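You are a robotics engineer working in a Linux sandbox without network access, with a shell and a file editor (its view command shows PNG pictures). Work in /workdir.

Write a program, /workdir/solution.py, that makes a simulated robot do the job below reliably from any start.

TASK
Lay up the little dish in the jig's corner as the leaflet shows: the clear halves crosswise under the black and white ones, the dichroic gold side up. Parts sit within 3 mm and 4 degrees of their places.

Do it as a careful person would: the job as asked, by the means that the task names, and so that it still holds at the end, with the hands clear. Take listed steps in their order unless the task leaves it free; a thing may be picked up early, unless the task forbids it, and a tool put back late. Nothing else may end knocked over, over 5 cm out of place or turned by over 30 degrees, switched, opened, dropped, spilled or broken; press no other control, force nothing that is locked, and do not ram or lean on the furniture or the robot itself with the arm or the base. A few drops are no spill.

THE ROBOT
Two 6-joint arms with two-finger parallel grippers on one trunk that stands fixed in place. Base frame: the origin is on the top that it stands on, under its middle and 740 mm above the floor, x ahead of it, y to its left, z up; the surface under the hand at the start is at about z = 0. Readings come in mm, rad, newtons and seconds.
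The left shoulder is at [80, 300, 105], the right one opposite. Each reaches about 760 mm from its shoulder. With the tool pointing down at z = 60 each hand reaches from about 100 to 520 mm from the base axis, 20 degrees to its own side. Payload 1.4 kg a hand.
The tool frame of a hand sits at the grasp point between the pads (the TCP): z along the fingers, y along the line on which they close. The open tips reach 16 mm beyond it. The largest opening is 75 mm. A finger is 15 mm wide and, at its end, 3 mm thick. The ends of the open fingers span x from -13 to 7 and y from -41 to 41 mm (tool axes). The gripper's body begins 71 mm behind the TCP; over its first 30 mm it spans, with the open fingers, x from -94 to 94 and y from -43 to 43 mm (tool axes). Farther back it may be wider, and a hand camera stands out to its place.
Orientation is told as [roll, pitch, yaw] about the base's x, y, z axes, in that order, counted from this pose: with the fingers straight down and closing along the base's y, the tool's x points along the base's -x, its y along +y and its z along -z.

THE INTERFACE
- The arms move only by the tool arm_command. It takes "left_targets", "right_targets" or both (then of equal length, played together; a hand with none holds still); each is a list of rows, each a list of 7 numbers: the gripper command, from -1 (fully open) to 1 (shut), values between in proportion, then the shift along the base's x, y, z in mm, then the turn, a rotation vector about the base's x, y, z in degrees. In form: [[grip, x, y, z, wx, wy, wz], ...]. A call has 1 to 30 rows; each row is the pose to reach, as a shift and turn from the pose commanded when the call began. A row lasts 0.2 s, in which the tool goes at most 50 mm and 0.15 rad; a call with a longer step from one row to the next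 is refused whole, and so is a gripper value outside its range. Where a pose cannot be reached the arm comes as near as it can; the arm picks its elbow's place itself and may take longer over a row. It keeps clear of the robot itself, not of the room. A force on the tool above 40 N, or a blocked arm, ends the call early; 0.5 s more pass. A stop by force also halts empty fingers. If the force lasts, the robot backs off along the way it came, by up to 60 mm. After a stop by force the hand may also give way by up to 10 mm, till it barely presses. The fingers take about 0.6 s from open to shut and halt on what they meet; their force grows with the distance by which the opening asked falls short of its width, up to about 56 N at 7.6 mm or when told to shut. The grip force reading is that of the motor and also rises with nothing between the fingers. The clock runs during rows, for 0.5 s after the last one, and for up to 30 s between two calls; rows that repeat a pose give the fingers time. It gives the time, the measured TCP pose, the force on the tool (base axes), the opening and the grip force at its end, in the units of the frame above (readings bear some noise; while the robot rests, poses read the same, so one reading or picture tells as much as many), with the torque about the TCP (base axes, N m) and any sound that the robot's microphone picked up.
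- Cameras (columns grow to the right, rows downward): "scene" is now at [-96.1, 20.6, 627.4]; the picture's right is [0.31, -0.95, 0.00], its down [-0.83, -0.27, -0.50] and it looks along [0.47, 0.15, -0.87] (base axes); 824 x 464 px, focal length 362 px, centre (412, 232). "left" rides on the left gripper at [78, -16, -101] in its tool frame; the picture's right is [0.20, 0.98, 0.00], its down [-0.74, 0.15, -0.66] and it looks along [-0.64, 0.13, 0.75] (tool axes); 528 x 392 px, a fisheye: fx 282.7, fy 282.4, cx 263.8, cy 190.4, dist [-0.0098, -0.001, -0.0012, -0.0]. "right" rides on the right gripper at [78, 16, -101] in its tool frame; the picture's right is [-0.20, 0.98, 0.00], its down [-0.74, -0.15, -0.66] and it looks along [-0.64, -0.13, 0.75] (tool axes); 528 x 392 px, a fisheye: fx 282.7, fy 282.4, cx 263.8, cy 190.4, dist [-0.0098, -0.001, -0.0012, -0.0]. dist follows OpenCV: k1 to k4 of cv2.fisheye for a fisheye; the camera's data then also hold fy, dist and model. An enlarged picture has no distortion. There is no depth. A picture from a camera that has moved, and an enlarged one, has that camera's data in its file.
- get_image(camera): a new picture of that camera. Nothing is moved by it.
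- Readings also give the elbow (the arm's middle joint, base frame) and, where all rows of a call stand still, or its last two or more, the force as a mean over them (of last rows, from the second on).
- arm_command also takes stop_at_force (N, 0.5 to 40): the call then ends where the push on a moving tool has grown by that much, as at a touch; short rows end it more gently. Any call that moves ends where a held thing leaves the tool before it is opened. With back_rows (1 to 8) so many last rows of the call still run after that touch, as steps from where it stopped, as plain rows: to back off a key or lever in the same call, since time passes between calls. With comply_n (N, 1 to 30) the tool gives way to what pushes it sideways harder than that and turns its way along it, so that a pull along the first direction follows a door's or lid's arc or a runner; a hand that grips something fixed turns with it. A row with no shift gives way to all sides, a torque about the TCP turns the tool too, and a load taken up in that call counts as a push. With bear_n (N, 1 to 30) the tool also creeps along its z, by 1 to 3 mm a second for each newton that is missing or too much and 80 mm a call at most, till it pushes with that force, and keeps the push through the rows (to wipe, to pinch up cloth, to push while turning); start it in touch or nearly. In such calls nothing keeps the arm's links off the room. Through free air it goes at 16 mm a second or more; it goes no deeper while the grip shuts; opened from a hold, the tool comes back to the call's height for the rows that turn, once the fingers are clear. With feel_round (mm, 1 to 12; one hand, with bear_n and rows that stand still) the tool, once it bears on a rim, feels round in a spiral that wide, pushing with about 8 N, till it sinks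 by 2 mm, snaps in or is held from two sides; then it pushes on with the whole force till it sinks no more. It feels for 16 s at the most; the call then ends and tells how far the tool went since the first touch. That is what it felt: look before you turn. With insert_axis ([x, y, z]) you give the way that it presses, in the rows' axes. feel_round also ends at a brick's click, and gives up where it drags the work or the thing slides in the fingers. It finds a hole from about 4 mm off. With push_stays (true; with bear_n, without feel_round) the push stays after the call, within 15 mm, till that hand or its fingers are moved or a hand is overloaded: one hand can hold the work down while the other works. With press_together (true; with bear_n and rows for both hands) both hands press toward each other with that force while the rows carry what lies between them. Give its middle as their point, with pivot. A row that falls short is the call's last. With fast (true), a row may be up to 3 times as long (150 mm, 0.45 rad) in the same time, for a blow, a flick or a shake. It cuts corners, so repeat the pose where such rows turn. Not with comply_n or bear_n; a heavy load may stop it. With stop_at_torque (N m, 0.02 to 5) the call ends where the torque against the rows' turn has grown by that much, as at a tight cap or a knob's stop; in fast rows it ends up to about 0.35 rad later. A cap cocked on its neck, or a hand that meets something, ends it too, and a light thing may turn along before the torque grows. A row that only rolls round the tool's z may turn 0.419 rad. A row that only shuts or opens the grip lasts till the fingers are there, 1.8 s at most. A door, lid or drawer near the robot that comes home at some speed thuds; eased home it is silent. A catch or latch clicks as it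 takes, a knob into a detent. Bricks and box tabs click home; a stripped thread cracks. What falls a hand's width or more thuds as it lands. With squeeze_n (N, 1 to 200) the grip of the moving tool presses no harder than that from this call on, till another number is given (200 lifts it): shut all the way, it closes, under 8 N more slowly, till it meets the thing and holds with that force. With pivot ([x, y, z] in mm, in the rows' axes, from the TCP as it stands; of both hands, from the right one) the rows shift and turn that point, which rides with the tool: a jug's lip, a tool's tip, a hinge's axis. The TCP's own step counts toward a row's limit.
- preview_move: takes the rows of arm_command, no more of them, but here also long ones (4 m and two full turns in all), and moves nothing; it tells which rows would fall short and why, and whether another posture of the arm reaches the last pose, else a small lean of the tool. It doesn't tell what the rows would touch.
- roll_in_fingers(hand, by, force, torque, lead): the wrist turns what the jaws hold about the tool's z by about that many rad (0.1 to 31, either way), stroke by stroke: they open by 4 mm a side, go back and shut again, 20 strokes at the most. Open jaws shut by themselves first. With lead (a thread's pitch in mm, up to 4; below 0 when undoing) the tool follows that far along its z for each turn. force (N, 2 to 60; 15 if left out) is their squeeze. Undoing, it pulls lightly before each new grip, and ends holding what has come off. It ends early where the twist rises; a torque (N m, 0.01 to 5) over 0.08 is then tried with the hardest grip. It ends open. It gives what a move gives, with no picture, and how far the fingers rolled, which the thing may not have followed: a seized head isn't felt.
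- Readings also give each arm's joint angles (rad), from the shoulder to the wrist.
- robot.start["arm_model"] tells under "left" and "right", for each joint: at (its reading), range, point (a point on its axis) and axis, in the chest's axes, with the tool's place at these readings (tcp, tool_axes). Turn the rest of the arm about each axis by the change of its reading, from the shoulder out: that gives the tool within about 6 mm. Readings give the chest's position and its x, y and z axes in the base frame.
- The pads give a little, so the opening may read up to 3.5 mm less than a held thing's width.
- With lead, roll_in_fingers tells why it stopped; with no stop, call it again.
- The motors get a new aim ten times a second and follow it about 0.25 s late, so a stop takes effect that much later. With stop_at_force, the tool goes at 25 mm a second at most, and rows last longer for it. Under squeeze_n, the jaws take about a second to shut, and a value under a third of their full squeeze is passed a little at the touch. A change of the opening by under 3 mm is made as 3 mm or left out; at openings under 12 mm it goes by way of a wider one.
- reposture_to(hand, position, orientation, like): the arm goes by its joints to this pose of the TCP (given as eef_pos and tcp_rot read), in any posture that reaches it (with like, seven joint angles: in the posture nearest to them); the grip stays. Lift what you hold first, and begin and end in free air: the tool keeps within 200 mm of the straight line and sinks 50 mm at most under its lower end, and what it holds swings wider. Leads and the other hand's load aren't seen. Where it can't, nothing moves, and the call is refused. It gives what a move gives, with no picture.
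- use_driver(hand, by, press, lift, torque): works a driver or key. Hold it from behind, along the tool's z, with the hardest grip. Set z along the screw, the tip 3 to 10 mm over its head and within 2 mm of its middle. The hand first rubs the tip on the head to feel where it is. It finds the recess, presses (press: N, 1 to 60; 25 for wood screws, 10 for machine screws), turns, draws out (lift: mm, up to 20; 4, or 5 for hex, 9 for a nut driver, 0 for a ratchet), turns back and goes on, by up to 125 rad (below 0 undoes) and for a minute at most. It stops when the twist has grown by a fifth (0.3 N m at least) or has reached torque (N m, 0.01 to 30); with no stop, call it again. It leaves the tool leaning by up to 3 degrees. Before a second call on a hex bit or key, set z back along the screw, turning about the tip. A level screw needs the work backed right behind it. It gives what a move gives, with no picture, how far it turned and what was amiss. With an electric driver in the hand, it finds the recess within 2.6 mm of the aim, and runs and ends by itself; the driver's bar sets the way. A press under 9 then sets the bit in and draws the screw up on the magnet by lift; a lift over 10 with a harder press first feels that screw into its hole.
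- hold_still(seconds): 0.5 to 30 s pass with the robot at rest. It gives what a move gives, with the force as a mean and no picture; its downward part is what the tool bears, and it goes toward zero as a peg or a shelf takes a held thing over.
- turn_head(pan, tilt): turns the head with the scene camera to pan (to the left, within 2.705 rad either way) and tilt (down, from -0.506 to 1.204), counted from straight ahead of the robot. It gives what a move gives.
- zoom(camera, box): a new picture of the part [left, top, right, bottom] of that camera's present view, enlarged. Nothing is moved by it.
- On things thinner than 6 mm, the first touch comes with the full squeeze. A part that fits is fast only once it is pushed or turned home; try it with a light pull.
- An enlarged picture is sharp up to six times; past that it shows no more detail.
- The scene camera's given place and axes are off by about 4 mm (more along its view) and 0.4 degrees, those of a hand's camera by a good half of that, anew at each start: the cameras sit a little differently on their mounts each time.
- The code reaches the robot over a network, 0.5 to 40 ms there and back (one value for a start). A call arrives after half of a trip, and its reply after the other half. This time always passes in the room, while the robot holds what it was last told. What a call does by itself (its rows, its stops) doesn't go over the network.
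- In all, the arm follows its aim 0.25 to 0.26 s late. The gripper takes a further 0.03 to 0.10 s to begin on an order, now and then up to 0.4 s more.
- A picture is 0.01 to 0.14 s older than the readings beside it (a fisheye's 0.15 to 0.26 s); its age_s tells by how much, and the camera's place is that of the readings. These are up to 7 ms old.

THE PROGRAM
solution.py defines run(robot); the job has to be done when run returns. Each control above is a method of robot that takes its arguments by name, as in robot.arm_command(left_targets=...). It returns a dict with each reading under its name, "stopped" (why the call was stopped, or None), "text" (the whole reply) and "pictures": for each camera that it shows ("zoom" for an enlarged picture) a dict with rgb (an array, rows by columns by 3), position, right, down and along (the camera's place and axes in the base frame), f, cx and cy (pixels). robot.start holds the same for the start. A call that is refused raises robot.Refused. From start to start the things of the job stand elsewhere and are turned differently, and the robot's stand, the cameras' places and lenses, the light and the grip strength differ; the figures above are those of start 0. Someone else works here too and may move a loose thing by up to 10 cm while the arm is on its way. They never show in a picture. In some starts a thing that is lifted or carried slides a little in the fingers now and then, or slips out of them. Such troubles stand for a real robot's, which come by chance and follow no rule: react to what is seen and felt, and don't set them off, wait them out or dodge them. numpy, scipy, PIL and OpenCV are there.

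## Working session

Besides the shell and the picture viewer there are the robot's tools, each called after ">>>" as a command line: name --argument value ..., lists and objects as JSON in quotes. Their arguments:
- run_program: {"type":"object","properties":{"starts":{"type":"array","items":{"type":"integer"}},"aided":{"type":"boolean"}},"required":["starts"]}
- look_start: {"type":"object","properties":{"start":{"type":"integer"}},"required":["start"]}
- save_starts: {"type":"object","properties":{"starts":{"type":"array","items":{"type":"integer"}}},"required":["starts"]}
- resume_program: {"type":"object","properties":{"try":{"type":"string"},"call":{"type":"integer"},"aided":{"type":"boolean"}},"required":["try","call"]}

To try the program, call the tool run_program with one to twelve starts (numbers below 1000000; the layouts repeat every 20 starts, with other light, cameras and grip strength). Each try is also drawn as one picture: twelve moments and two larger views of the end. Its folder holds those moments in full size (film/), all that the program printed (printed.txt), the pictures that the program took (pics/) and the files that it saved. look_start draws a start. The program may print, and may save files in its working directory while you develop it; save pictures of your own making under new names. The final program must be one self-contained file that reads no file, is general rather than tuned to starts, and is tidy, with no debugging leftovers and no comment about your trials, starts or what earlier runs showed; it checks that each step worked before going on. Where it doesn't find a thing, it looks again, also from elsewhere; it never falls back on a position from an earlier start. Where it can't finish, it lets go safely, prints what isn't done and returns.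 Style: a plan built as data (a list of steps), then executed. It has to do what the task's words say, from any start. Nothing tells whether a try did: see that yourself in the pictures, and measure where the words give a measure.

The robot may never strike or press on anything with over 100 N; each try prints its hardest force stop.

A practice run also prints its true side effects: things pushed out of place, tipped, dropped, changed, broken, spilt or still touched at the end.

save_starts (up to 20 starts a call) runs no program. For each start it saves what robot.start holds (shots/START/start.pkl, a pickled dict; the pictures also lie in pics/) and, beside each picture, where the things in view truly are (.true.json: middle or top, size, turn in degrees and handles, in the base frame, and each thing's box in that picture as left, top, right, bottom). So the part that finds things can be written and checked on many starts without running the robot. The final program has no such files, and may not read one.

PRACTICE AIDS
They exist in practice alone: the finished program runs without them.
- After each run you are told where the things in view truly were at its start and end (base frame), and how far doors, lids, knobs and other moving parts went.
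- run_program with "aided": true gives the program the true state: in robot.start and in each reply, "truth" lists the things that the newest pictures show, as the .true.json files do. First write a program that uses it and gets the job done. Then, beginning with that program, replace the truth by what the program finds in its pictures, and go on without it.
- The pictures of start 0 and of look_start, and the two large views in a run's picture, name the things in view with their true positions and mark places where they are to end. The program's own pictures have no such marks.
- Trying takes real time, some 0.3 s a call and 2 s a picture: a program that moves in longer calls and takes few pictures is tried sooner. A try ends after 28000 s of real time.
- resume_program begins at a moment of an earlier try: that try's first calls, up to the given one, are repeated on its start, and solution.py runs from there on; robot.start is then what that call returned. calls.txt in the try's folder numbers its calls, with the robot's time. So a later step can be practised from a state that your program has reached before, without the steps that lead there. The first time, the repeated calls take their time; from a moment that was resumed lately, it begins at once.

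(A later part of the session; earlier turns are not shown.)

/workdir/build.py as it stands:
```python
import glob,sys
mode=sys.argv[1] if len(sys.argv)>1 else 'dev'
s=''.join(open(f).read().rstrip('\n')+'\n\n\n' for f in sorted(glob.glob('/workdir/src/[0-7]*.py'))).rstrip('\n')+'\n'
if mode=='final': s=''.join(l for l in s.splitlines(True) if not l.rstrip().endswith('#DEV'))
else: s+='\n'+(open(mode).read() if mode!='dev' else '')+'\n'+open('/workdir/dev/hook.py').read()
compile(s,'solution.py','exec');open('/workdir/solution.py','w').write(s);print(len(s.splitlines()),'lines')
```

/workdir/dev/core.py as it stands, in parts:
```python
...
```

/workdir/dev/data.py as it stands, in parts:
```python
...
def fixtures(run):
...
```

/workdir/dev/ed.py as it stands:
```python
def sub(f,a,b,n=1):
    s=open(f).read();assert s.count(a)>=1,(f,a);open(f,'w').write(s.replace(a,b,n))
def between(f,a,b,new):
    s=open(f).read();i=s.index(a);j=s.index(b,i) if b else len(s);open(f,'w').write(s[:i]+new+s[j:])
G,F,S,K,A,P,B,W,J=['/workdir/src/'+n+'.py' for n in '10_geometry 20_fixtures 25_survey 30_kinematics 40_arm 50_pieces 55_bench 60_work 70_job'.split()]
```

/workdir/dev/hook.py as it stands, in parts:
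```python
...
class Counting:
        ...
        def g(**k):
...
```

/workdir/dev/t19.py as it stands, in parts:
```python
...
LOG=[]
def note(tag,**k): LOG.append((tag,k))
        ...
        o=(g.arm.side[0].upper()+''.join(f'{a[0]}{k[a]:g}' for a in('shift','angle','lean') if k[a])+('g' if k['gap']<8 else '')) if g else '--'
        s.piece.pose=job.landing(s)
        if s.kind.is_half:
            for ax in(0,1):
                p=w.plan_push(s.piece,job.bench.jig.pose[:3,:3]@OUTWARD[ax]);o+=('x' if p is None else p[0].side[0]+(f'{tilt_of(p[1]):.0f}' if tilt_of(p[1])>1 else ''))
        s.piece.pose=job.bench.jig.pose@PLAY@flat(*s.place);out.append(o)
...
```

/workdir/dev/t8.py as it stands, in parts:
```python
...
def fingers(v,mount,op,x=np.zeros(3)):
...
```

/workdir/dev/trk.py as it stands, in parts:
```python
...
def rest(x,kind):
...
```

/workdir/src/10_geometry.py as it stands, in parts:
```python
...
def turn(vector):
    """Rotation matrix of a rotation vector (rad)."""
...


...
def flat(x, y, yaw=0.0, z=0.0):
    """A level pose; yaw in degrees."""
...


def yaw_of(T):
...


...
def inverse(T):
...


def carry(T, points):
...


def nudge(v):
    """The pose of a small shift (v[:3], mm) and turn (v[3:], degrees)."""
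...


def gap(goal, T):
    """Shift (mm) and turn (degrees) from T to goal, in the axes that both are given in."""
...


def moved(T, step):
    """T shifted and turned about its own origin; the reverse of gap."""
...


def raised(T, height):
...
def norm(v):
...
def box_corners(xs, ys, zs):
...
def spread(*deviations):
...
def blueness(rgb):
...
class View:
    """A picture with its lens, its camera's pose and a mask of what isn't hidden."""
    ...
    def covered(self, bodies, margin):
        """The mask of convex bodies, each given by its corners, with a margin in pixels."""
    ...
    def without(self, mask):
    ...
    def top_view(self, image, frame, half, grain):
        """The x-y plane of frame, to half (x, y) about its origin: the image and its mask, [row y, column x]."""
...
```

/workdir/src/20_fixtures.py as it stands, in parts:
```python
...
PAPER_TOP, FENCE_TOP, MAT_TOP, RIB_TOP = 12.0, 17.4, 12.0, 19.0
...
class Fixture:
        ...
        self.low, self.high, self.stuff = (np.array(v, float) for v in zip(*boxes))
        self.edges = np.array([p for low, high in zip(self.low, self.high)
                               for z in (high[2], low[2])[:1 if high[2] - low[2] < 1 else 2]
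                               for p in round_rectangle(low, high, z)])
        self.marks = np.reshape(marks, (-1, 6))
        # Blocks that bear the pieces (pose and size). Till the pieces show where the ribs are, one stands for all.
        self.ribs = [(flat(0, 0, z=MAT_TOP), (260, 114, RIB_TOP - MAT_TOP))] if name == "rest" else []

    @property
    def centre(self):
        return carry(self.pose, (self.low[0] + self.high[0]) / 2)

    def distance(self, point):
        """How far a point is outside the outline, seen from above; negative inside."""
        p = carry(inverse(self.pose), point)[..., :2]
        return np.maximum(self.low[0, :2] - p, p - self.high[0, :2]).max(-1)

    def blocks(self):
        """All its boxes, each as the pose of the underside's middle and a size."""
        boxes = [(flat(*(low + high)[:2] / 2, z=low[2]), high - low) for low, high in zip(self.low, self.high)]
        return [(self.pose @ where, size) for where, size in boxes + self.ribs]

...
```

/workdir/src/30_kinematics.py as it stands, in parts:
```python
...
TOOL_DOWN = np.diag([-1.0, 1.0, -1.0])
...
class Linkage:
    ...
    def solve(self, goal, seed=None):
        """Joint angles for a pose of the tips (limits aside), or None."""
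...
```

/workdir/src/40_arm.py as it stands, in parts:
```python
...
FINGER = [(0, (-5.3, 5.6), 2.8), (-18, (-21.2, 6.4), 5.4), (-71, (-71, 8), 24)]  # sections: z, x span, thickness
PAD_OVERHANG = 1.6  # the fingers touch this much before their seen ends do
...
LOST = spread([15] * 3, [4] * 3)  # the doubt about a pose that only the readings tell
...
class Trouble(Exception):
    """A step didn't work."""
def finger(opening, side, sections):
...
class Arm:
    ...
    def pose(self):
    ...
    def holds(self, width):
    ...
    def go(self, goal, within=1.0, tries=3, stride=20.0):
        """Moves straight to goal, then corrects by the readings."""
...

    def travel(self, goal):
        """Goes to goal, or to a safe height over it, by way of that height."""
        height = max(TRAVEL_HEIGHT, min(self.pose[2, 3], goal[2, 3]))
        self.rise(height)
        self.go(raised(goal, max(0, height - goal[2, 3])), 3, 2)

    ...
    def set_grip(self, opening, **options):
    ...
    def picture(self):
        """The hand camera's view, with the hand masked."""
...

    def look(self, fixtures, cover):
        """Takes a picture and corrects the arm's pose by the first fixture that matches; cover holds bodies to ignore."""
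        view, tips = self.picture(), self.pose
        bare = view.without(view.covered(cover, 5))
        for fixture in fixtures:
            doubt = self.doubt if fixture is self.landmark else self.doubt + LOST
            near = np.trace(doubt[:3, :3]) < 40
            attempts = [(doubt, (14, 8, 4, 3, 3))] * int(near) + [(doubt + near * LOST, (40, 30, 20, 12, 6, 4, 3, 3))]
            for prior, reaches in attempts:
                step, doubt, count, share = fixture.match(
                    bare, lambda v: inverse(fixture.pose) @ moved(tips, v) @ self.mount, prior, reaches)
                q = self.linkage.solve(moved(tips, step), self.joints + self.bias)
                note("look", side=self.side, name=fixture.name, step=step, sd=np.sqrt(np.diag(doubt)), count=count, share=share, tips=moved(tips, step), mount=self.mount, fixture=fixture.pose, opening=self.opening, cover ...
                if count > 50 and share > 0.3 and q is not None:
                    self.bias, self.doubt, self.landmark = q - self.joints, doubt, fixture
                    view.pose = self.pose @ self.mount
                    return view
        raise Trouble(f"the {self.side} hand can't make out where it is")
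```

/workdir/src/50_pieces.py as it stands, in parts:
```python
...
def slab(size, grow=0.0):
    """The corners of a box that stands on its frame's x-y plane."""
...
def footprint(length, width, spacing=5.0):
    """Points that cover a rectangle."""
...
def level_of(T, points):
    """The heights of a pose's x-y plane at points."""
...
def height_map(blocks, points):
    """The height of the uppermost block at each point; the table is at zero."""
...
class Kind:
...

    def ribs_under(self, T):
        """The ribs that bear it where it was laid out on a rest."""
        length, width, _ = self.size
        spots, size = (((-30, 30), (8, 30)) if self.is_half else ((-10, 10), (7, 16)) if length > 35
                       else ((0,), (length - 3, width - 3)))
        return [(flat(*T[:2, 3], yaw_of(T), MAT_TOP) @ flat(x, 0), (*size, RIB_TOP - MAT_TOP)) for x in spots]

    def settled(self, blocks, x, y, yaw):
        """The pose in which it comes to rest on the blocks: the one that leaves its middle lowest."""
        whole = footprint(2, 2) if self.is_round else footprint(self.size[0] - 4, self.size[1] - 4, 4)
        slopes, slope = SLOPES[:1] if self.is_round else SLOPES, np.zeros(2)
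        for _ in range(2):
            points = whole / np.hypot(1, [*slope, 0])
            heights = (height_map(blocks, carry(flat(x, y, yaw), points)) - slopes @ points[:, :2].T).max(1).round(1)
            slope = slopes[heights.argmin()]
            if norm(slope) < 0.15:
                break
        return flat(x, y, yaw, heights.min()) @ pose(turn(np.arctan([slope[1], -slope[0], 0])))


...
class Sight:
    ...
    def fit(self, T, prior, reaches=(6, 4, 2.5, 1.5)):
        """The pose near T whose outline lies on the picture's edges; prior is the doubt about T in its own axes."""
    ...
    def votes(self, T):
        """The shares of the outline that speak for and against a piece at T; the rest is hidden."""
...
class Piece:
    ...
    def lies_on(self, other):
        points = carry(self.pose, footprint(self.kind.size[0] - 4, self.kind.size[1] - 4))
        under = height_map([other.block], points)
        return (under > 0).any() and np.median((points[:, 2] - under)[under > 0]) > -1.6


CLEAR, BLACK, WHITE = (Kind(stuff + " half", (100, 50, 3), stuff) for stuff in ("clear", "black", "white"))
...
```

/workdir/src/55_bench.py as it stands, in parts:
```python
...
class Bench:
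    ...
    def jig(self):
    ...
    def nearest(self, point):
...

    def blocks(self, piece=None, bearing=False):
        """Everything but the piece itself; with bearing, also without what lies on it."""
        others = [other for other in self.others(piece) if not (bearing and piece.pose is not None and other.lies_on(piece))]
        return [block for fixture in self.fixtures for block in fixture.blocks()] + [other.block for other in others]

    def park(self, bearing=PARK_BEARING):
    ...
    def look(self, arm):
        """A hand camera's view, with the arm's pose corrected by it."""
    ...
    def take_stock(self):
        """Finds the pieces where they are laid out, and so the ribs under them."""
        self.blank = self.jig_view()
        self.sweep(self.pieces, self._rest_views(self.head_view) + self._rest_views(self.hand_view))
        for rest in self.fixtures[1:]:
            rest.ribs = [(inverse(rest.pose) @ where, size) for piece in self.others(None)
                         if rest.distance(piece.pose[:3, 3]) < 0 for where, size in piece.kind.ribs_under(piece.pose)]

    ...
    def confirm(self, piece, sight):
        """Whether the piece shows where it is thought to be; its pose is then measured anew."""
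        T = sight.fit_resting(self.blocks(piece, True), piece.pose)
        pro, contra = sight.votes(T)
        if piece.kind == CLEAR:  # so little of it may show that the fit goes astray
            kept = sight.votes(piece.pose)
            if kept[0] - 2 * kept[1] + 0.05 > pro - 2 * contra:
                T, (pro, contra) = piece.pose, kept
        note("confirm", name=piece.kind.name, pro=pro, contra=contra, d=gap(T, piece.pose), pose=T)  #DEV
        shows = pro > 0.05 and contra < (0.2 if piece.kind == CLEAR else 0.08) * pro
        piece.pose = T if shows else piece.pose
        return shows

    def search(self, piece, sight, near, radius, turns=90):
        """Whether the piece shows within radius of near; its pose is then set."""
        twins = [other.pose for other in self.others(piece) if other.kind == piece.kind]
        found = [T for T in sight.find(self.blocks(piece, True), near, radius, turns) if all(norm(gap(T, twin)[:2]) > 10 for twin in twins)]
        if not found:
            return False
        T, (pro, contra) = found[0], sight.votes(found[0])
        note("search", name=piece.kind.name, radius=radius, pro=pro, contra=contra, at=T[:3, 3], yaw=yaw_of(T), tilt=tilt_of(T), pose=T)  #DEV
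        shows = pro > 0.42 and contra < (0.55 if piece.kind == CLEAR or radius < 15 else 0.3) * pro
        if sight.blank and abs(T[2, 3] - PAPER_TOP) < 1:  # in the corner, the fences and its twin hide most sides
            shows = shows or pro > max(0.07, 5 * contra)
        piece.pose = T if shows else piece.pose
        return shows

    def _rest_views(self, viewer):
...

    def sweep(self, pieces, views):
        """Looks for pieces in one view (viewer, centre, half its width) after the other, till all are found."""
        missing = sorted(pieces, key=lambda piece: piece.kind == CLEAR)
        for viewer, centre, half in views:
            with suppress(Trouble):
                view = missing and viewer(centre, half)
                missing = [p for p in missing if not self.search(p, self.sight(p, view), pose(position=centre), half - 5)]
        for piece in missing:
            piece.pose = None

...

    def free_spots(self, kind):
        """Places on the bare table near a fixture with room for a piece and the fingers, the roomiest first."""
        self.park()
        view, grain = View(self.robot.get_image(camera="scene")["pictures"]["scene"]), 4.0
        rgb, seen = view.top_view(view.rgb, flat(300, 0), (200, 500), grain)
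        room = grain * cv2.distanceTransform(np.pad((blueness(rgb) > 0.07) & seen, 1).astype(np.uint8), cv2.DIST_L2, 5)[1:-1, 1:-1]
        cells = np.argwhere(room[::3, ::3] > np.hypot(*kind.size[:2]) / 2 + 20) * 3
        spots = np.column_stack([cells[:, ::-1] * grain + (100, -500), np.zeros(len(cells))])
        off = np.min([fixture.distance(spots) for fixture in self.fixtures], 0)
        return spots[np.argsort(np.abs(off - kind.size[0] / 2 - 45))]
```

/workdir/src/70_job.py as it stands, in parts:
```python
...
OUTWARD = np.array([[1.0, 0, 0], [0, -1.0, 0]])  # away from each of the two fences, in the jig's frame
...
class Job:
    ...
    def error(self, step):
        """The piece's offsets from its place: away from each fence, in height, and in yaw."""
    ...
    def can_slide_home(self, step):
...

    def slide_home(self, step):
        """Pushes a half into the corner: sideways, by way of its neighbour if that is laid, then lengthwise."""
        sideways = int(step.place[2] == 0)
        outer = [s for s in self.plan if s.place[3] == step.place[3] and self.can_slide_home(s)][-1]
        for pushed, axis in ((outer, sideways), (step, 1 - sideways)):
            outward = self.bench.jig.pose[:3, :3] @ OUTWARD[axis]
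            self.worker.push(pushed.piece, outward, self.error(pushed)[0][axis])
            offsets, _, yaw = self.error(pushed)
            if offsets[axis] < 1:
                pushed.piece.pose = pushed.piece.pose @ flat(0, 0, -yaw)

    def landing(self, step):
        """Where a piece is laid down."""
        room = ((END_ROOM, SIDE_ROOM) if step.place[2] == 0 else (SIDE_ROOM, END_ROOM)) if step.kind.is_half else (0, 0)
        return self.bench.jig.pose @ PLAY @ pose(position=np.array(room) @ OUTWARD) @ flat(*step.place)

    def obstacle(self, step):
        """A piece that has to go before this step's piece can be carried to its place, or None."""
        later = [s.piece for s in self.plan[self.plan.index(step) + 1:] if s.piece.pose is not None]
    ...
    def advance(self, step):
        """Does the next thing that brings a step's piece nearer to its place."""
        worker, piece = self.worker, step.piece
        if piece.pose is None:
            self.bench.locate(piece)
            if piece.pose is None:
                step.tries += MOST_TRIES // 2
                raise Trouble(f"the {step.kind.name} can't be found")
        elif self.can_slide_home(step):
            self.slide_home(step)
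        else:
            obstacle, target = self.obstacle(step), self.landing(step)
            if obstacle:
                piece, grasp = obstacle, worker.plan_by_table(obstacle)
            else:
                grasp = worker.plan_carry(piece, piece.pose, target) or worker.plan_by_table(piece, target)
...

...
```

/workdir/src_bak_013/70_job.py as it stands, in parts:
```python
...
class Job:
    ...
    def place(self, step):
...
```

View /workdir/dev/a.png

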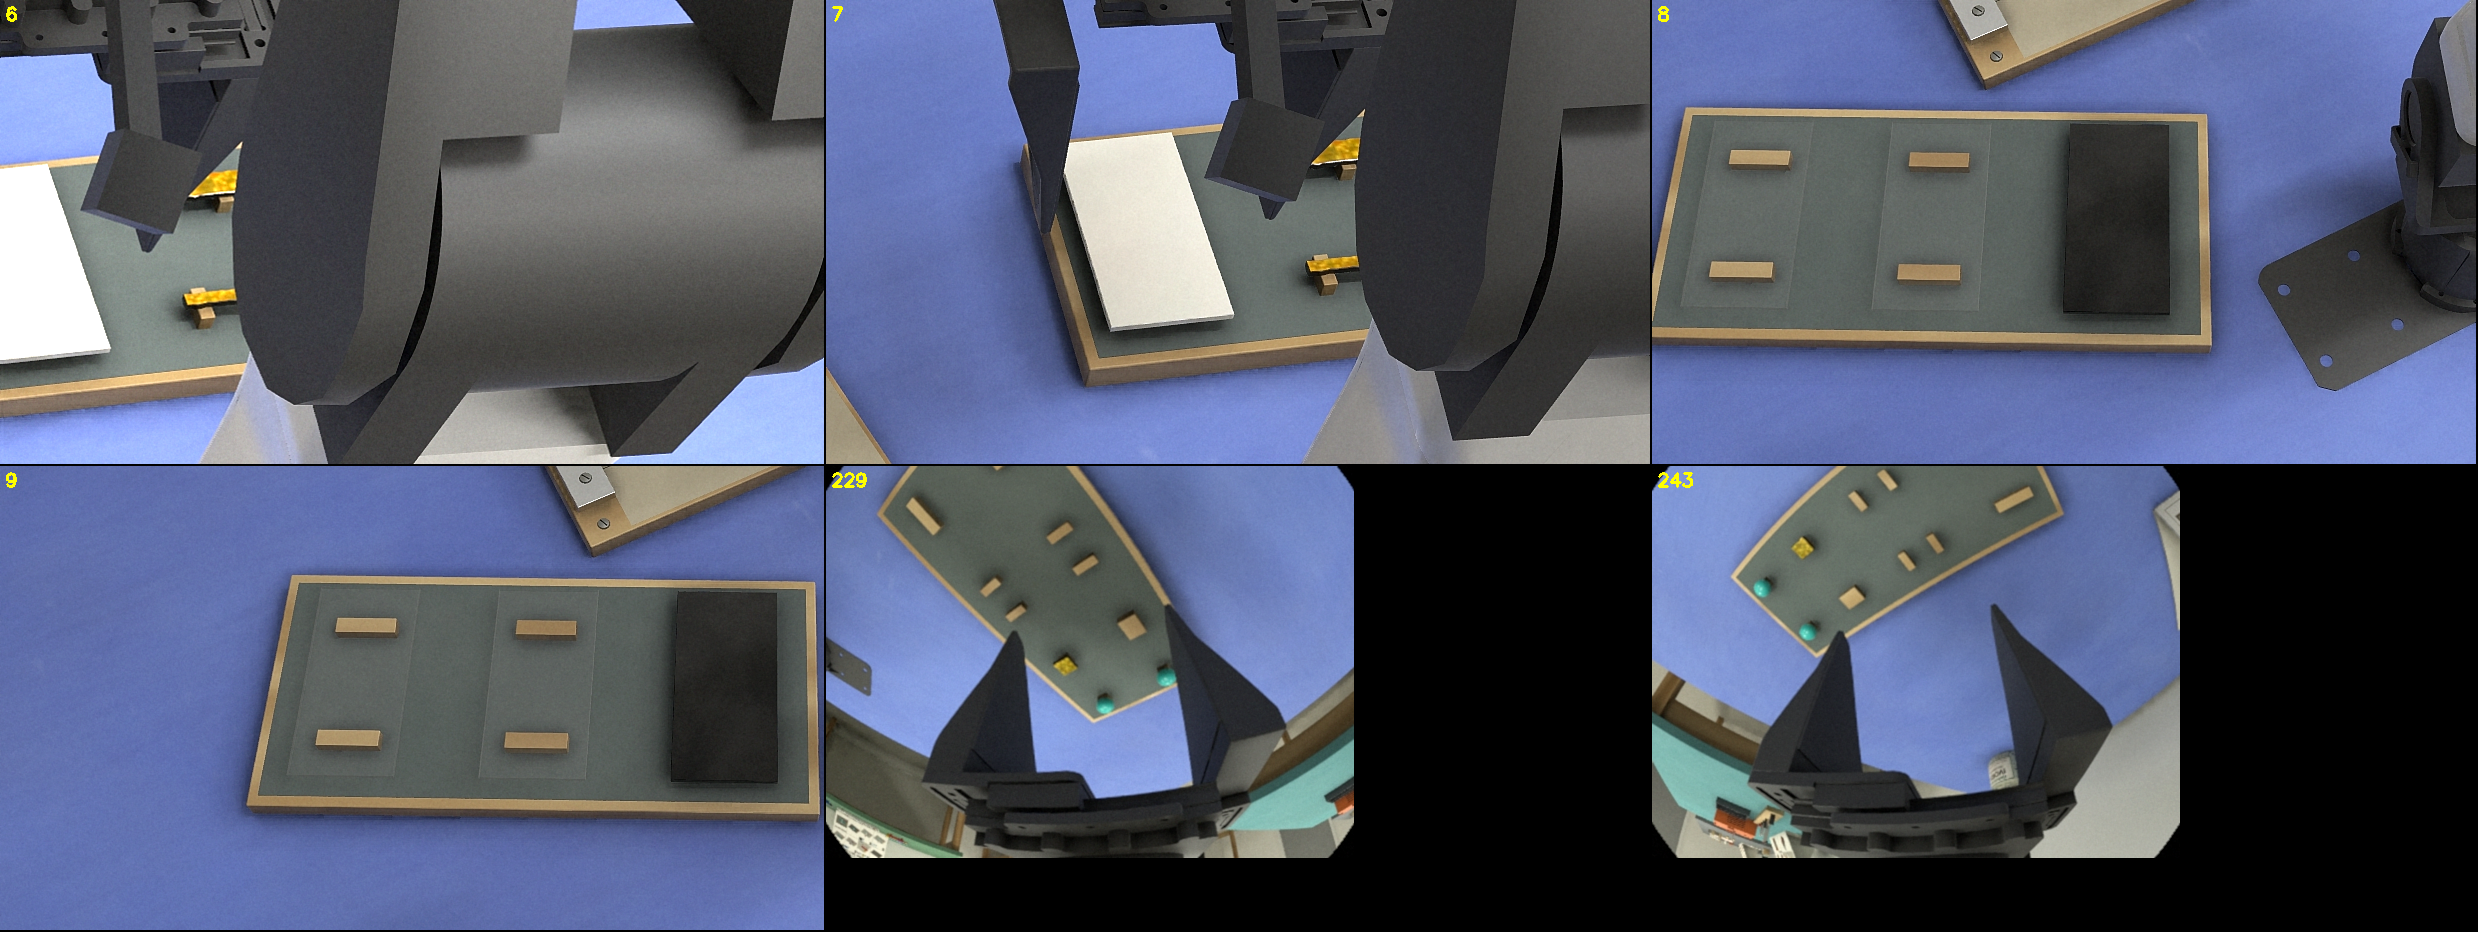

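```bash
cd /workdir && python3 - <<'E'
exec(open('/workdir/dev/ed.py').read())
# ---- arm.look
between(A,'''    def look(self, fixtures''',None,'''    def look(self, fixtures, cover):
        """Takes a picture and corrects the arm's pose by the first fixture that matches; cover holds bodies to ignore."""
        view, tips = self.picture(), self.pose
        bare = view.without(view.covered(cover, 5))
        for fixture in fixtures:
            def match(prior, reaches):
                return fixture.match(bare, lambda v: inverse(fixture.pose) @ moved(tips, v) @ self.mount, prior, reaches)

            near = fixture is self.landmark and np.trace(self.doubt[:3, :3]) < 40
            step, doubt, count, share = match(self.doubt, (14, 8, 4, 3, 3)) if near else (None, None, 0, 0)
            if share < 0.7:
                wide = match(self.doubt + LOST * (near or fixture is not self.landmark), (40, 30, 20, 12, 6, 4, 3, 3))
                step, doubt, count, share = wide if wide[2] >= 1.08 * count else (step, doubt, count, share)
            q = self.linkage.solve(moved(tips, step), self.joints + self.bias)
            note("look", side=self.side, name=fixture.name, step=step, sd=np.sqrt(np.diag(doubt)), count=count, share=share, tips=moved(tips, step), mount=self.mount, fixture=fixture.pose, opening=self.opening, cover=cover)  #DEV
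            if count > 50 and share > 0.3 and q is not None:
                self.bias, self.doubt, self.landmark = q - self.joints, doubt, fixture
                view.pose = self.pose @ self.mount
                return view
        if fixtures[0].distance(tips[:3, 3]) < 0:  # over the bare table the readings and the touch will do
            raise Trouble(f"the {self.side} hand can't make out where it is")
        note("blind", side=self.side, tips=tips[:3, 3])  #DEV
        self.landmark, self.doubt = None, LOST
        return view
''')
# ---- pieces
sub(P,"footprint(2, 2) if self.is_round else footprint(self.size[0] - 4, self.size[1] - 4, 4)",
      "footprint(2, 2) if self.is_round else footprint(*np.subtract(self.size[:2], 7 if self.is_half else 4), 4)")
sub(P,"footprint(self.kind.size[0] - 4, self.kind.size[1] - 4))\n        under","footprint(*np.subtract(self.kind.size[:2], 7 if self.kind.is_half else 4)))\n        under")
sub(P,"footprint(2, 2) if self.is_round else footprint(*np.subtract(self.size[:2], 7 if self.is_half else 4), 4)","footprint(2, 2) if self.is_round else self.sole")
sub(P,"footprint(*np.subtract(self.kind.size[:2], 7 if self.kind.is_half else 4)))\n        under","self.kind.sole)\n        under")
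sub(P,'''    def ribs_under(''','''    @property
    def sole(self):
        """Points of the underside, but for a rim as wide as a measured place may be off."""
        return footprint(*np.subtract(self.size[:2], 7 if self.is_half else 4), 4)

    def ribs_under(''')
# ---- bench
sub(B,"if kept[0] - 2 * kept[1] + 0.05 > pro - 2 * contra:","if kept[0] - 2 * kept[1] + 0.05 > pro - 2 * contra or kept[1] < min(0.03, kept[0] - 0.05):")
sub(B,'''    def search(self, piece, sight, near, radius, turns=90):
        """Whether the piece shows within radius of near; its pose is then set."""''','''    def search(self, piece, sight, near, radius, turns=90, doubt=0.3):
        """Whether the piece shows within radius of near, with so much doubt at most; its pose is then set."""''')
sub(B,"(0.55 if piece.kind == CLEAR or radius < 15 else 0.3) * pro","(0.55 if piece.kind == CLEAR else doubt) * pro")
sub(B,"def sweep(self, pieces, views):","def sweep(self, pieces, views, doubt=0.3):")
sub(B,"pose(position=centre), half - 5)]","pose(position=centre), half - 5, doubt=doubt)]")
sub(B,"self._rest_views(self.head_view) + self._rest_views(self.hand_view))","self._rest_views(self.head_view) + self._rest_views(self.hand_view), 0.15)")
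between(B,"    def free_spots(",None,'''    def spots_on_rests(self, kind):
        """Places on the rests' mats with room for a piece."""
        spots = np.vstack([carry(rest.pose, footprint(220, 70, 10)) for rest in self.fixtures[1:]]) + [0, 0, MAT_TOP]
        area = spots[:, None] + footprint(*[np.hypot(*kind.size[:2]) + 12] * 2)
        return spots[np.abs(height_map(self.blocks(), area) - MAT_TOP).max(1) < 0.1]

    def spots_on_table(self, kind):
        """Places on the bare table near a fixture with room for a piece and the fingers."""
        self.park()
        view, grain = View(self.robot.get_image(camera="scene")["pictures"]["scene"]), 4.0
        rgb, seen = view.top_view(view.rgb, flat(300, 0), (200, 500), grain)
        room = grain * cv2.distanceTransform(np.pad((blueness(rgb) > 0.07) & seen, 1).astype(np.uint8), cv2.DIST_L2, 5)[1:-1, 1:-1]
        cells = np.argwhere(room[::3, ::3] > np.hypot(*kind.size[:2]) / 2 + 20) * 3
        spots = np.column_stack([cells[:, ::-1] * grain + (100, -500), np.zeros(len(cells))])
        return spots[np.min([fixture.distance(spots) for fixture in self.fixtures], 0) < kind.size[0] / 2 + 60]
''')
E
cat > src/60_work.py <<'E'
# ---------------------------------------------------------------- handling the pieces

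SQUEEZE = 15.0
FINGER_END = FINGER[0][2]  # a finger's thickness at its end
LEANS = (0, 8, -8, 16, -16)  # leaning the hand about its closing line adds reach
WIDE_GAP, NARROW_GAP, RELEASE_GAP = 8.0, 3.5, 3.0  # from each open finger to the piece
PUSH_OPENING, PUSH_GAP, OVERTRAVEL = 14.0, 4.5, 2.5
SHALLOWEST = 2.1  # with the fingertips higher than this over a piece's underside, the grip is unsafe


@dataclass(frozen=True)
class Footing:
    """What is under the fingertips: how high over it they go, and how far below and above that they may be."""
    height: float
    window: tuple


AIR, FIRM = Footing(0.0, (-1.3, 0.9)), Footing(0.5, (-1.2, 1.2))
GLASS = Footing(1.3, (-0.5, 0.5))  # fingers that rub on loose glass drag it along


def hand_over(frame, lean):
    """The fingertips closing along a frame's y, leaning, with their lowest corner in its x-y plane."""
    lean = np.radians(lean)
    return frame @ pose(turn([0, -lean, 0]) @ TOOL_DOWN, (0, 0, 5 * abs(np.sin(lean))))


def lowest(hand, opening):
    """The height of the fingertips' lowest corner."""
    corners = np.vstack([finger(opening, side, FINGER[:1]) for side in (-1, 1)]) + [0, 0, PAD_OVERHANG]
    return carry(hand, corners)[:, 2].min()


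@dataclass
class Grasp:
    """A way to carry a piece: the hand's pose in the piece's frame, and that frame at both ends."""
    arm: Arm
    hand: np.ndarray
    width: float
    gap: float
    footing: Footing
    source: np.ndarray
    target: np.ndarray

    @property
    def is_short(self):
        """Whether the piece only has to be set right where it lies."""
        step = gap(self.target, self.source)
        return norm(step[:2]) < 9 and abs(step[2]) < 1 and norm(step[3:]) < 20


@dataclass
class Load:
    """A piece in the fingers; held is its pose in the frame of the fingertips."""
    piece: Piece
    held: np.ndarray
    width: float


class Worker:
    def __init__(self, bench):
        self.bench = bench

    # ---- choosing how

    def floor(self, piece, frame, opening, room):
        """How far things stand above a frame's x-y plane, and the footing that they give, where fingers sweep
        that close along its y from room further out."""
        reach = opening / 2 + np.linspace(1.5, room + FINGER_END, 6)
        points = carry(frame, box_corners((-6, 0, 6), (*-reach, *reach), (0,)))
        firm, floor = ((height_map(blocks, points) - points[:, 2]).max() for blocks in (self.bench.fixed, self.bench.blocks(piece)))
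        return floor, AIR if floor < -2 else GLASS if floor > firm else FIRM

    def ease(self, arm, hand):
        """How well an arm reaches a pose and sees its landmark from there; None where it doesn't reach."""
        if norm((hand[:3, 3] - arm.linkage.base)[:2]) > 540:
            return None
        room = min(arm.linkage.room(raised(hand, height)) for height in (0, 45))
        fixture = self.bench.nearest(hand[:3, 3])[0]
        rays = carry(inverse(hand @ arm.mount) @ fixture.pose, fixture.edges[:, :3])
        return (rays[:, 2] > 0.72 * norm(rays)).mean() + 3 * min(room, 0.2) if room > 0.02 else None

    def best(self, arm, options):
        """Of (hand pose, anything) pairs the one that an arm does most easily, after its ease."""
        rated = [(self.ease(arm, hand), hand, extra) for hand, extra in options]
        return max((r for r in rated if r[0] is not None), key=lambda r: r[0], default=None)

    def plan_carry(self, piece, source, target):
        """The plainest grasp with room for the fingers at both ends, or None."""
        kind = piece.kind
        shifts = (0, 15, -15, 30, -30) if kind.is_half else (0, 10, -10) if kind.size[0] > 35 else (0,)
        grips = [(shift, 0, kind.size[1]) for shift in shifts] + [(0, 90, kind.size[0])] * (kind.period == 180 and not kind.is_half)
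        turns = [flat(0, 0, angle) for angle in range(0, 360, kind.period)]
        for (shift, angle, width), gap_, lean in sorted(product(grips, (WIDE_GAP, NARROW_GAP), LEANS), key=lambda o: (
                abs(o[0][0]) / 6 + o[0][1] / 45 + (WIDE_GAP - o[1]) / 2 + abs(o[2]) / 10)):
            grip, starts, ends = flat(shift, 0, angle), [], []
            for T in turns:
                floor, footing = self.floor(piece, source @ T @ grip, width, gap_)
                if floor < 1 and (footing, gap_) != (GLASS, WIDE_GAP):
                    starts.append((hand_over(source @ T @ raised(grip, max(floor, 0) + footing.height), lean), (source @ T, footing)))
                if self.floor(piece, target @ T @ grip, width, RELEASE_GAP)[0] < 1.3:
                    ends.append((hand_over(target @ T @ grip, lean), target @ T))
            rated = [(arm, self.best(arm, starts), self.best(arm, ends)) for arm in self.bench.arms]
            rated = [r for r in rated if r[1] and r[2]]
            if rated:
                arm, (_, hand, (start, footing)), (_, _, end) = max(rated, key=lambda r: r[1][0] + r[2][0])
                if norm(gap(end, start)[:3]) < 9:  # it only has to be set right: by the least turn
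                    end = min((T for _, T in ends), key=lambda T: norm(gap(T, start)))
                note("grasp", name=kind.name, side=arm.side, shift=shift, angle=angle, gap=gap_, lean=lean, foot=footing.height, at=start[:3, 3], to=end[:3, 3])  #DEV
                return Grasp(arm, inverse(start) @ hand, width, gap_, footing, start, end)
        return None

    def plan_aside(self, piece, target=None):
        """A grasp that takes a piece to a free place, from where an arm can take it on to target."""
        for free_spots in (self.bench.spots_on_rests, self.bench.spots_on_table):
            spots = free_spots(piece.kind)
            reach = np.array([norm(spots - arm.linkage.base) for arm in self.bench.arms])
            far = norm(spots - piece.pose[:3, 3]) if target is None else reach.max(0)
            spots = spots[[k for k in np.argsort(far) if 200 < reach[:, k].min() and far[k] < 450]]
            for spot, yaw in product(spots[:30:3], (0, 90)):
                between = flat(*spot[:2], yaw, spot[2])
                grasp = self.plan_carry(piece, piece.pose, between)
                if grasp and (target is None or self.plan_carry(piece, between, target)):
                    return grasp
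        return None

    # ---- moving by sight

    def steer(self, arm, goal, within, window, seen=None):
        """Brings the fingertips to goal(), to within so many mm sideways and into a window (low, high) in height.

        seen(view) may change the goal after each look."""
        def there(slack):
            off = gap(arm.pose, raised(goal(), floor)) / slack
            return norm(off[:2]) < within and window[0] < off[2] < window[1] and norm(off[3:]) < 1.2

        arm.strain, floor = 0.0, 0.0
        for slack in 1 + np.arange(8) / 10:
            for _ in range(4):
                arm.go(raised(goal(), floor), tries=1, stride=8)
                if there(slack) or arm.strain > 5:
                    break
            view = self.bench.look(arm)
            if seen:
                seen(view)
            note("steer", k=slack, off=gap(arm.pose, raised(goal(), floor)), strain=arm.strain)  #DEV
            if arm.strain > 5:  # the hand has met something
                floor = arm.pose[2, 3] - goal()[2, 3]
                arm.go(raised(arm.pose, arm.strain - 2.5), tries=1)
                if floor > 3 + 2 * np.sqrt(arm.doubt[2, 2]):
                    raise Trouble("something is under the fingers")
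            if there(slack):
                return
        raise Trouble("the hand doesn't come to its place")

    def approach(self, arm, hand, height):
        self.bench.arms[arm is self.bench.arms[0]].park()
        arm.travel(raised(hand, height))
        return self.bench.look(arm)

    # ---- picking up and laying down

    def pick(self, piece, grasp):
        arm, bench, footing = grasp.arm, self.bench, grasp.footing
        piece.pose = grasp.source
        radius = 12 if bench.nearest(piece.pose[:3, 3])[0].distance(piece.pose[:3, 3]) < 0 else 35
        opening = min(75, grasp.width + 2 * grasp.gap)

        def goal():
            return piece.pose @ grasp.hand

        def measure(view):
            if piece.kind == CLEAR and bench.jig.distance(piece.pose[:3, 3]) < 0:
                return  # among the jig's lines only the head makes it out
            sight = bench.sight(piece, view)
            if not (bench.confirm(piece, sight) or bench.search(piece, sight, piece.pose, radius, 12, 0.55)):
                raise Trouble(f"the {piece.kind.name} isn't where it was")
            if norm(gap(piece.pose, grasp.source)) > radius:
                raise Trouble(f"the {piece.kind.name} has moved")

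        def check(view):
            pro, contra = bench.sight(piece, view).votes(piece.pose)
            if contra > max(pro, 0.3):
                measure(view)

        arm.set_grip(75)
        measure(self.approach(arm, goal(), 50))
        arm.set_grip(opening)
        for deeper in np.arange(3) * (1.5 if footing == AIR else 0.3):
            self.steer(arm, lambda: raised(goal(), 14), 2.5, (-3, 3), measure)
            self.steer(arm, lambda: raised(goal(), -deeper), 1.2, footing.window, check)
            if footing == FIRM:
                arm.touch_down()
            arm.set_grip(0, squeeze_n=SQUEEZE)
            arm.set_grip(0)
            off = (inverse(goal()) @ arm.pose)[:3, 3]
            hand = grasp.hand @ pose(position=(off[0], 0, footing.height if footing == FIRM else off[2]))
            note("gripped", name=piece.kind.name, opening=arm.opening, off=off, tips=lowest(hand, grasp.width))  #DEV
            if arm.holds(grasp.width) and (grasp.is_short or lowest(hand, grasp.width) < SHALLOWEST):
                arm.load = Load(piece, inverse(hand), grasp.width)
                return
            arm.set_grip(max(13, opening))
            arm.go(raised(arm.pose, 14), tries=1, stride=5)
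        raise Trouble(f"the fingers missed the {piece.kind.name}")

    def measure_load(self, arm, view):
        """Sees how the piece sits in the fingers: it can slide along them and swing about their closing line."""
        load = arm.load
        sight, axes = self.bench.sight(load.piece, view), np.kron(np.eye(2), load.held[:3, :3].T)
        swing, twist = (4, 0.5) if load.piece.kind.is_half else (0.01, 0.01) if load.piece.kind.is_round else (1, 1)
        T = sight.fit(arm.pose @ load.held, axes @ spread(4, 0.7, 0.5, 0.3, swing, twist) @ axes.T)
        pro, contra = sight.votes(T)
        note("load", name=load.piece.kind.name, pro=pro, contra=contra, d=gap(inverse(arm.pose) @ T, load.held))  #DEV
        if pro > 0.06 and contra < 0.4 * pro:
            load.held = inverse(arm.pose) @ T

    def lay(self, grasp):
        arm, load = grasp.arm, grasp.arm.load

        def goal():
            """Neither the piece nor the fingertips quite touch: fingers that rub would drag the glass below."""
            hand = grasp.target @ inverse(load.held)
            return raised(hand, max(1.0, 2 + grasp.target[2, 3] - lowest(hand, load.width)))

        if grasp.is_short:
            arm.go(raised(arm.pose, 2.5), tries=1)
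        else:
            self.measure_load(arm, self.approach(arm, goal(), 30))
            self.steer(arm, lambda: raised(goal(), 8), 2.5, (-3, 3), lambda view: self.measure_load(arm, view))
        in_jig = self.bench.jig.distance(grasp.target[:3, 3]) < 0
        self.steer(arm, goal, 0.8 if in_jig and not load.piece.kind.is_half else 1.5, (-0.8, 1.2))
        self.release(arm)

    def release(self, arm):
        load, T = arm.load, arm.pose @ arm.load.held
        load.piece.pose = load.piece.kind.settled(self.bench.blocks(load.piece), *T[:2, 3], yaw_of(T))
        arm.load = None
        arm.set_grip(max(13, load.width + 2 * RELEASE_GAP))
        note("released", name=load.piece.kind.name, at=(inverse(self.bench.jig.pose) @ T)[:3, 3], tips=arm.pose[2, 3])  #DEV
        arm.go(raised(arm.pose, 14), tries=1, stride=5)

    def carry_piece(self, piece, grasp):
        self.pick(piece, grasp)
        self.lay(grasp)

    def let_go(self):
        """Sets down what a hand still holds, right where it is, and frees the fingers."""
        for arm in self.bench.arms:
            if arm.load and arm.holds(arm.load.width):
                T, piece = arm.pose @ arm.load.held, arm.load.piece
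                resting = piece.kind.settled(self.bench.blocks(piece), *T[:2, 3], yaw_of(T))
                drop = T[2, 3] - carry(resting, slab(piece.kind.size))[:, 2].max()
                if drop > 0 and arm.strain < 2:
                    with suppress(Trouble):
                        arm.go(raised(arm.pose, -drop), tries=1, stride=6)
            if arm.load:
                self.release(arm)

    # ---- pushing

    def plan_push(self, piece, outward):
        """The arm, its pose, the footing and the point for a push on the side of a piece that faces outward, or None."""
        size, T = piece.kind.size, piece.pose
        depth = min(size[k] / 2 / max(abs(T[:3, k] @ outward), 1e-6) for k in (0, 1))
        side = T[:3, 3] + depth * outward
        side[2] = level_of(T, side)
        frame = flat(*(side + (PUSH_GAP + FINGER_END + PUSH_OPENING / 2) * outward)[:2],
                     np.degrees(np.arctan2(outward[1], outward[0])) + 90, side[2])
        floor, footing = self.floor(piece, frame, PUSH_OPENING - 3, PUSH_GAP - 1.5)
        frame = raised(frame, max(floor, -3) + (1.6 if footing == GLASS else 1.0))
        frame = frame @ nudge([0, 0, 0, -2.0 * (footing == GLASS), 0, 0])  # the idle finger stays off the glass
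        for lean in LEANS if floor < 1 else ():
            options = [(hand_over(frame @ flat(0, 0, angle), lean), None) for angle in (0, 180)]
            rated = [(self.best(arm, options), arm) for arm in self.bench.arms]
            rated = [(best[0] + 0.5 * (not arm.parked), arm, best[1]) for best, arm in rated if best]
            if rated:
                return (*max(rated, key=lambda r: r[0])[1:], footing, side)
        return None

    def push(self, piece, outward, way):
        """Slides a piece against outward by up to way. The hand stands still and one opening finger does the
        pushing, which is far steadier than the arm. Returns whether there was room for the fingers."""
        plan = self.plan_push(piece, outward)
        if plan is None:
            return False
        arm, hand, footing, side = plan
        self.approach(arm, hand, 30)
        arm.set_grip(PUSH_OPENING)
        self.steer(arm, lambda: raised(hand, 9), 2.0, (-3, 3))
        self.steer(arm, lambda: hand, 1.5, footing.window if footing == GLASS else (-1.0, 0.8))
        before = arm.pose[:3, 3]
        ahead = (before - side) @ outward - FINGER_END
        opening = min(75, 2 * (ahead + way + OVERTRAVEL))
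        arm.set_grip(opening)
        yielded = max(0, (arm.pose[:3, 3] - before) @ outward)
        note("pushed", name=piece.kind.name, side=arm.side, way=way, tips=lowest(arm.pose, arm.opening), want=opening, got=arm.opening, yielded=yielded)  #DEV
        arm.set_grip(max(PUSH_OPENING, arm.opening - 2 * (yielded + 2)))
        arm.go(raised(arm.pose, 14), tries=1, stride=5)
        piece.pose = pose(position=-min(way, opening / 2 - ahead) * outward) @ piece.pose
        return True
E
python3 - <<'E'
exec(open('/workdir/dev/ed.py').read())
sub(A,'''    def travel(self''','''    def touch_down(self):
        """Lowers the fingertips till they rest lightly on what is under them."""
        for _ in range(5):
            if self.strain < 5:
                self.go(raised(self.pose, -3), tries=1)
        self.go(raised(self.pose, self.strain - 2.5), tries=1)

    def travel(self''')
sub(B,'''    def blocks(self, piece=None''','''    @property
    def fixed(self):
        return [block for fixture in self.fixtures for block in fixture.blocks()]

    def blocks(self, piece=None''')
sub(B,"return [block for fixture in self.fixtures for block in fixture.blocks()] + [other.block","return self.fixed + [other.block")
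between(J,'''    def slide_home(''','''    def landing(''','''    def slide_home(self, step):
        """Pushes a half into the corner: sideways, by way of its neighbour if that is laid, then lengthwise.

        Returns whether there was room for the push that it needed most."""
        sideways, worst = int(step.place[2] == 0), self.error(step)[0].argmax()
        outer = [s for s in self.plan if s.place[3] == step.place[3] and self.can_slide_home(s)][-1]
        for pushed, axis in ((outer, sideways), (step, 1 - sideways)):
            offsets, _, yaw = self.error(pushed)
            if self.worker.push(pushed.piece, self.bench.jig.pose[:3, :3] @ OUTWARD[axis], offsets[axis]):
                if self.error(pushed)[0][axis] < 1:
                    pushed.piece.pose = pushed.piece.pose @ flat(0, 0, -yaw)
                if pushed is not step:
                    step.piece.pose = pose(position=-self.error(step)[0][axis] * self.bench.jig.pose[:3, :3] @ OUTWARD[axis]) @ step.piece.pose
            elif axis == worst:
                return False
        return True

''')
sub(J,'''        elif self.can_slide_home(step):
            self.slide_home(step)
        else:
''','''        elif not (self.can_slide_home(step) and self.slide_home(step)):
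''')
sub(J,"plan_by_table","plan_aside",9)
E
sed -n '/def slide_home/,/def landing/p' src/70_job.py; python3 build.py; sed -i 's/p=w.plan_push(s.piece,job.bench.jig.pose\[:3,:3\]@OUTWARD\[ax\])/p=w.plan_push(s.piece,job.bench.jig.pose[:3,:3]@OUTWARD[ax])/' dev/t19.py
python3 - <<'E'
exec(open('/workdir/dev/ed.py').read())
sub('/workdir/dev/t19.py',"        s.piece.pose=job.landing(s)\n","""        if not g:
            job.bench.spots_on_table=lambda k:np.zeros((0,3));t1=time.time();g=w.plan_aside(s.piece,job.landing(s))
            o+=(f'[{g.arm.side[0]}{carry(inverse(job.bench.fixtures[2].pose),g.target[:3,3])[:2].round()}{LOG[-1][1]["side"][0]}l{LOG[-1][1]["lean"]}]' if g else 'NONE')+f'{time.time()-t1:.0f}s'
        s.piece.pose=job.landing(s)
""")
E
python3 dev/t19.py
```

```text
    def slide_home(self, step):
        """Pushes a half into the corner: sideways, by way of its neighbour if that is laid, then lengthwise.

        Returns whether there was room for the push that it needed most."""
        sideways, worst = int(step.place[2] == 0), self.error(step)[0].argmax()
        outer = [s for s in self.plan if s.place[3] == step.place[3] and self.can_slide_home(s)][-1]
        for pushed, axis in ((outer, sideways), (step, 1 - sideways)):
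            offsets, _, yaw = self.error(pushed)
            if self.worker.push(pushed.piece, self.bench.jig.pose[:3, :3] @ OUTWARD[axis], offsets[axis]):
                if self.error(pushed)[0][axis] < 1:
                    pushed.piece.pose = pushed.piece.pose @ flat(0, 0, -yaw)
                if pushed is not step:
                    step.piece.pose = pose(position=-self.error(step)[0][axis] * self.bench.jig.pose[:3, :3] @ OUTWARD[axis]) @ step.piece.pose
            elif axis == worst:
                return False
        return True

    def landing(self, step):
1663 lines
0 [390. 250.] Lll Lll Ll2l Lll L L Ll8 L --[r[-81.   0.]ll0]0s --[r[-81.   0.]ll0]0s 5s
1 [390. 100.] Lrl Lll Ll2l Rrr Rl16 Rl8 Rl16 Rl8 R R 1s
2 [390.  50.] Lrl Lrr Lr2l Rrr Rl8 R R R R R 0s
3 [390. 250.] Lll Lll Ll2l Lll L L L L Ll16 Ll16 1s
4 [390. 150.] Lll Lll Ll2l Llr L L Ll16 Rl-8 Rl16 R 2s
5 [390.  50.] Lrl Lrr Lr2l Rrr Rl8 R R R R R 1s
6 [340. 100.] Lll Llr Ll2l Rlr Rl8 R Rl8 R R R 1s
7 [ 390. -150.] Rrr Rrr Rr2r Rrr R R R R R R 1s
8 [390. 100.] Lrl Lll Ll2l Rrr Rl16 Rl8 Rl16 Rl8 R R 1s
9 [390. 100.] Lrl Lll Ll2l Rrr Rl16 Rl8 Rl16 Rl8 R R 1s
10 [390. 250.] Lll Lll Ll2l Lll L L Ll8 L --[r[-100.    0.]ll0]0s L 3s
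11 [390. 250.] Lll Lll Ll2l Lll Ll8 L Ll16 L --[r[-62. -35.]ll0]0s Ll-16 3s
12 [390.  50.] Lrl Lrr Lr2l Rrr Rl8 R R R R R 1s
13 [ 390. -150.] Rrr Rrr Rr2r Rrr R R R R R R 1s
14 [340. 100.] Lll Llr Ll2l Rlr Rl8 R Rl8 R R R 1s
15 [390.  50.] Lrl Lrr Lr2l Rrr Rl8 R R R R R 1s
16 [ 390. -150.] Rrr Rrr Rr2r Rrr R R R R R R 0s
17 [390. 200.] Lll Lll Ll2l Lll Ll16 Ll8 La90l-16 Ll-8 --[r[-110.   -0.]ll0]0s Rl-8 4s
18 [390. 100.] Lrl Lll Ll2l Rrr Rl16 Rl8 Rl16 Rl8 R R 1s
19 [390. 200.] Lll Lll Ll2l Lll L L Ll16 Ll16 --[r[-100.    0.]ll0]0s Rl-8 3s
```

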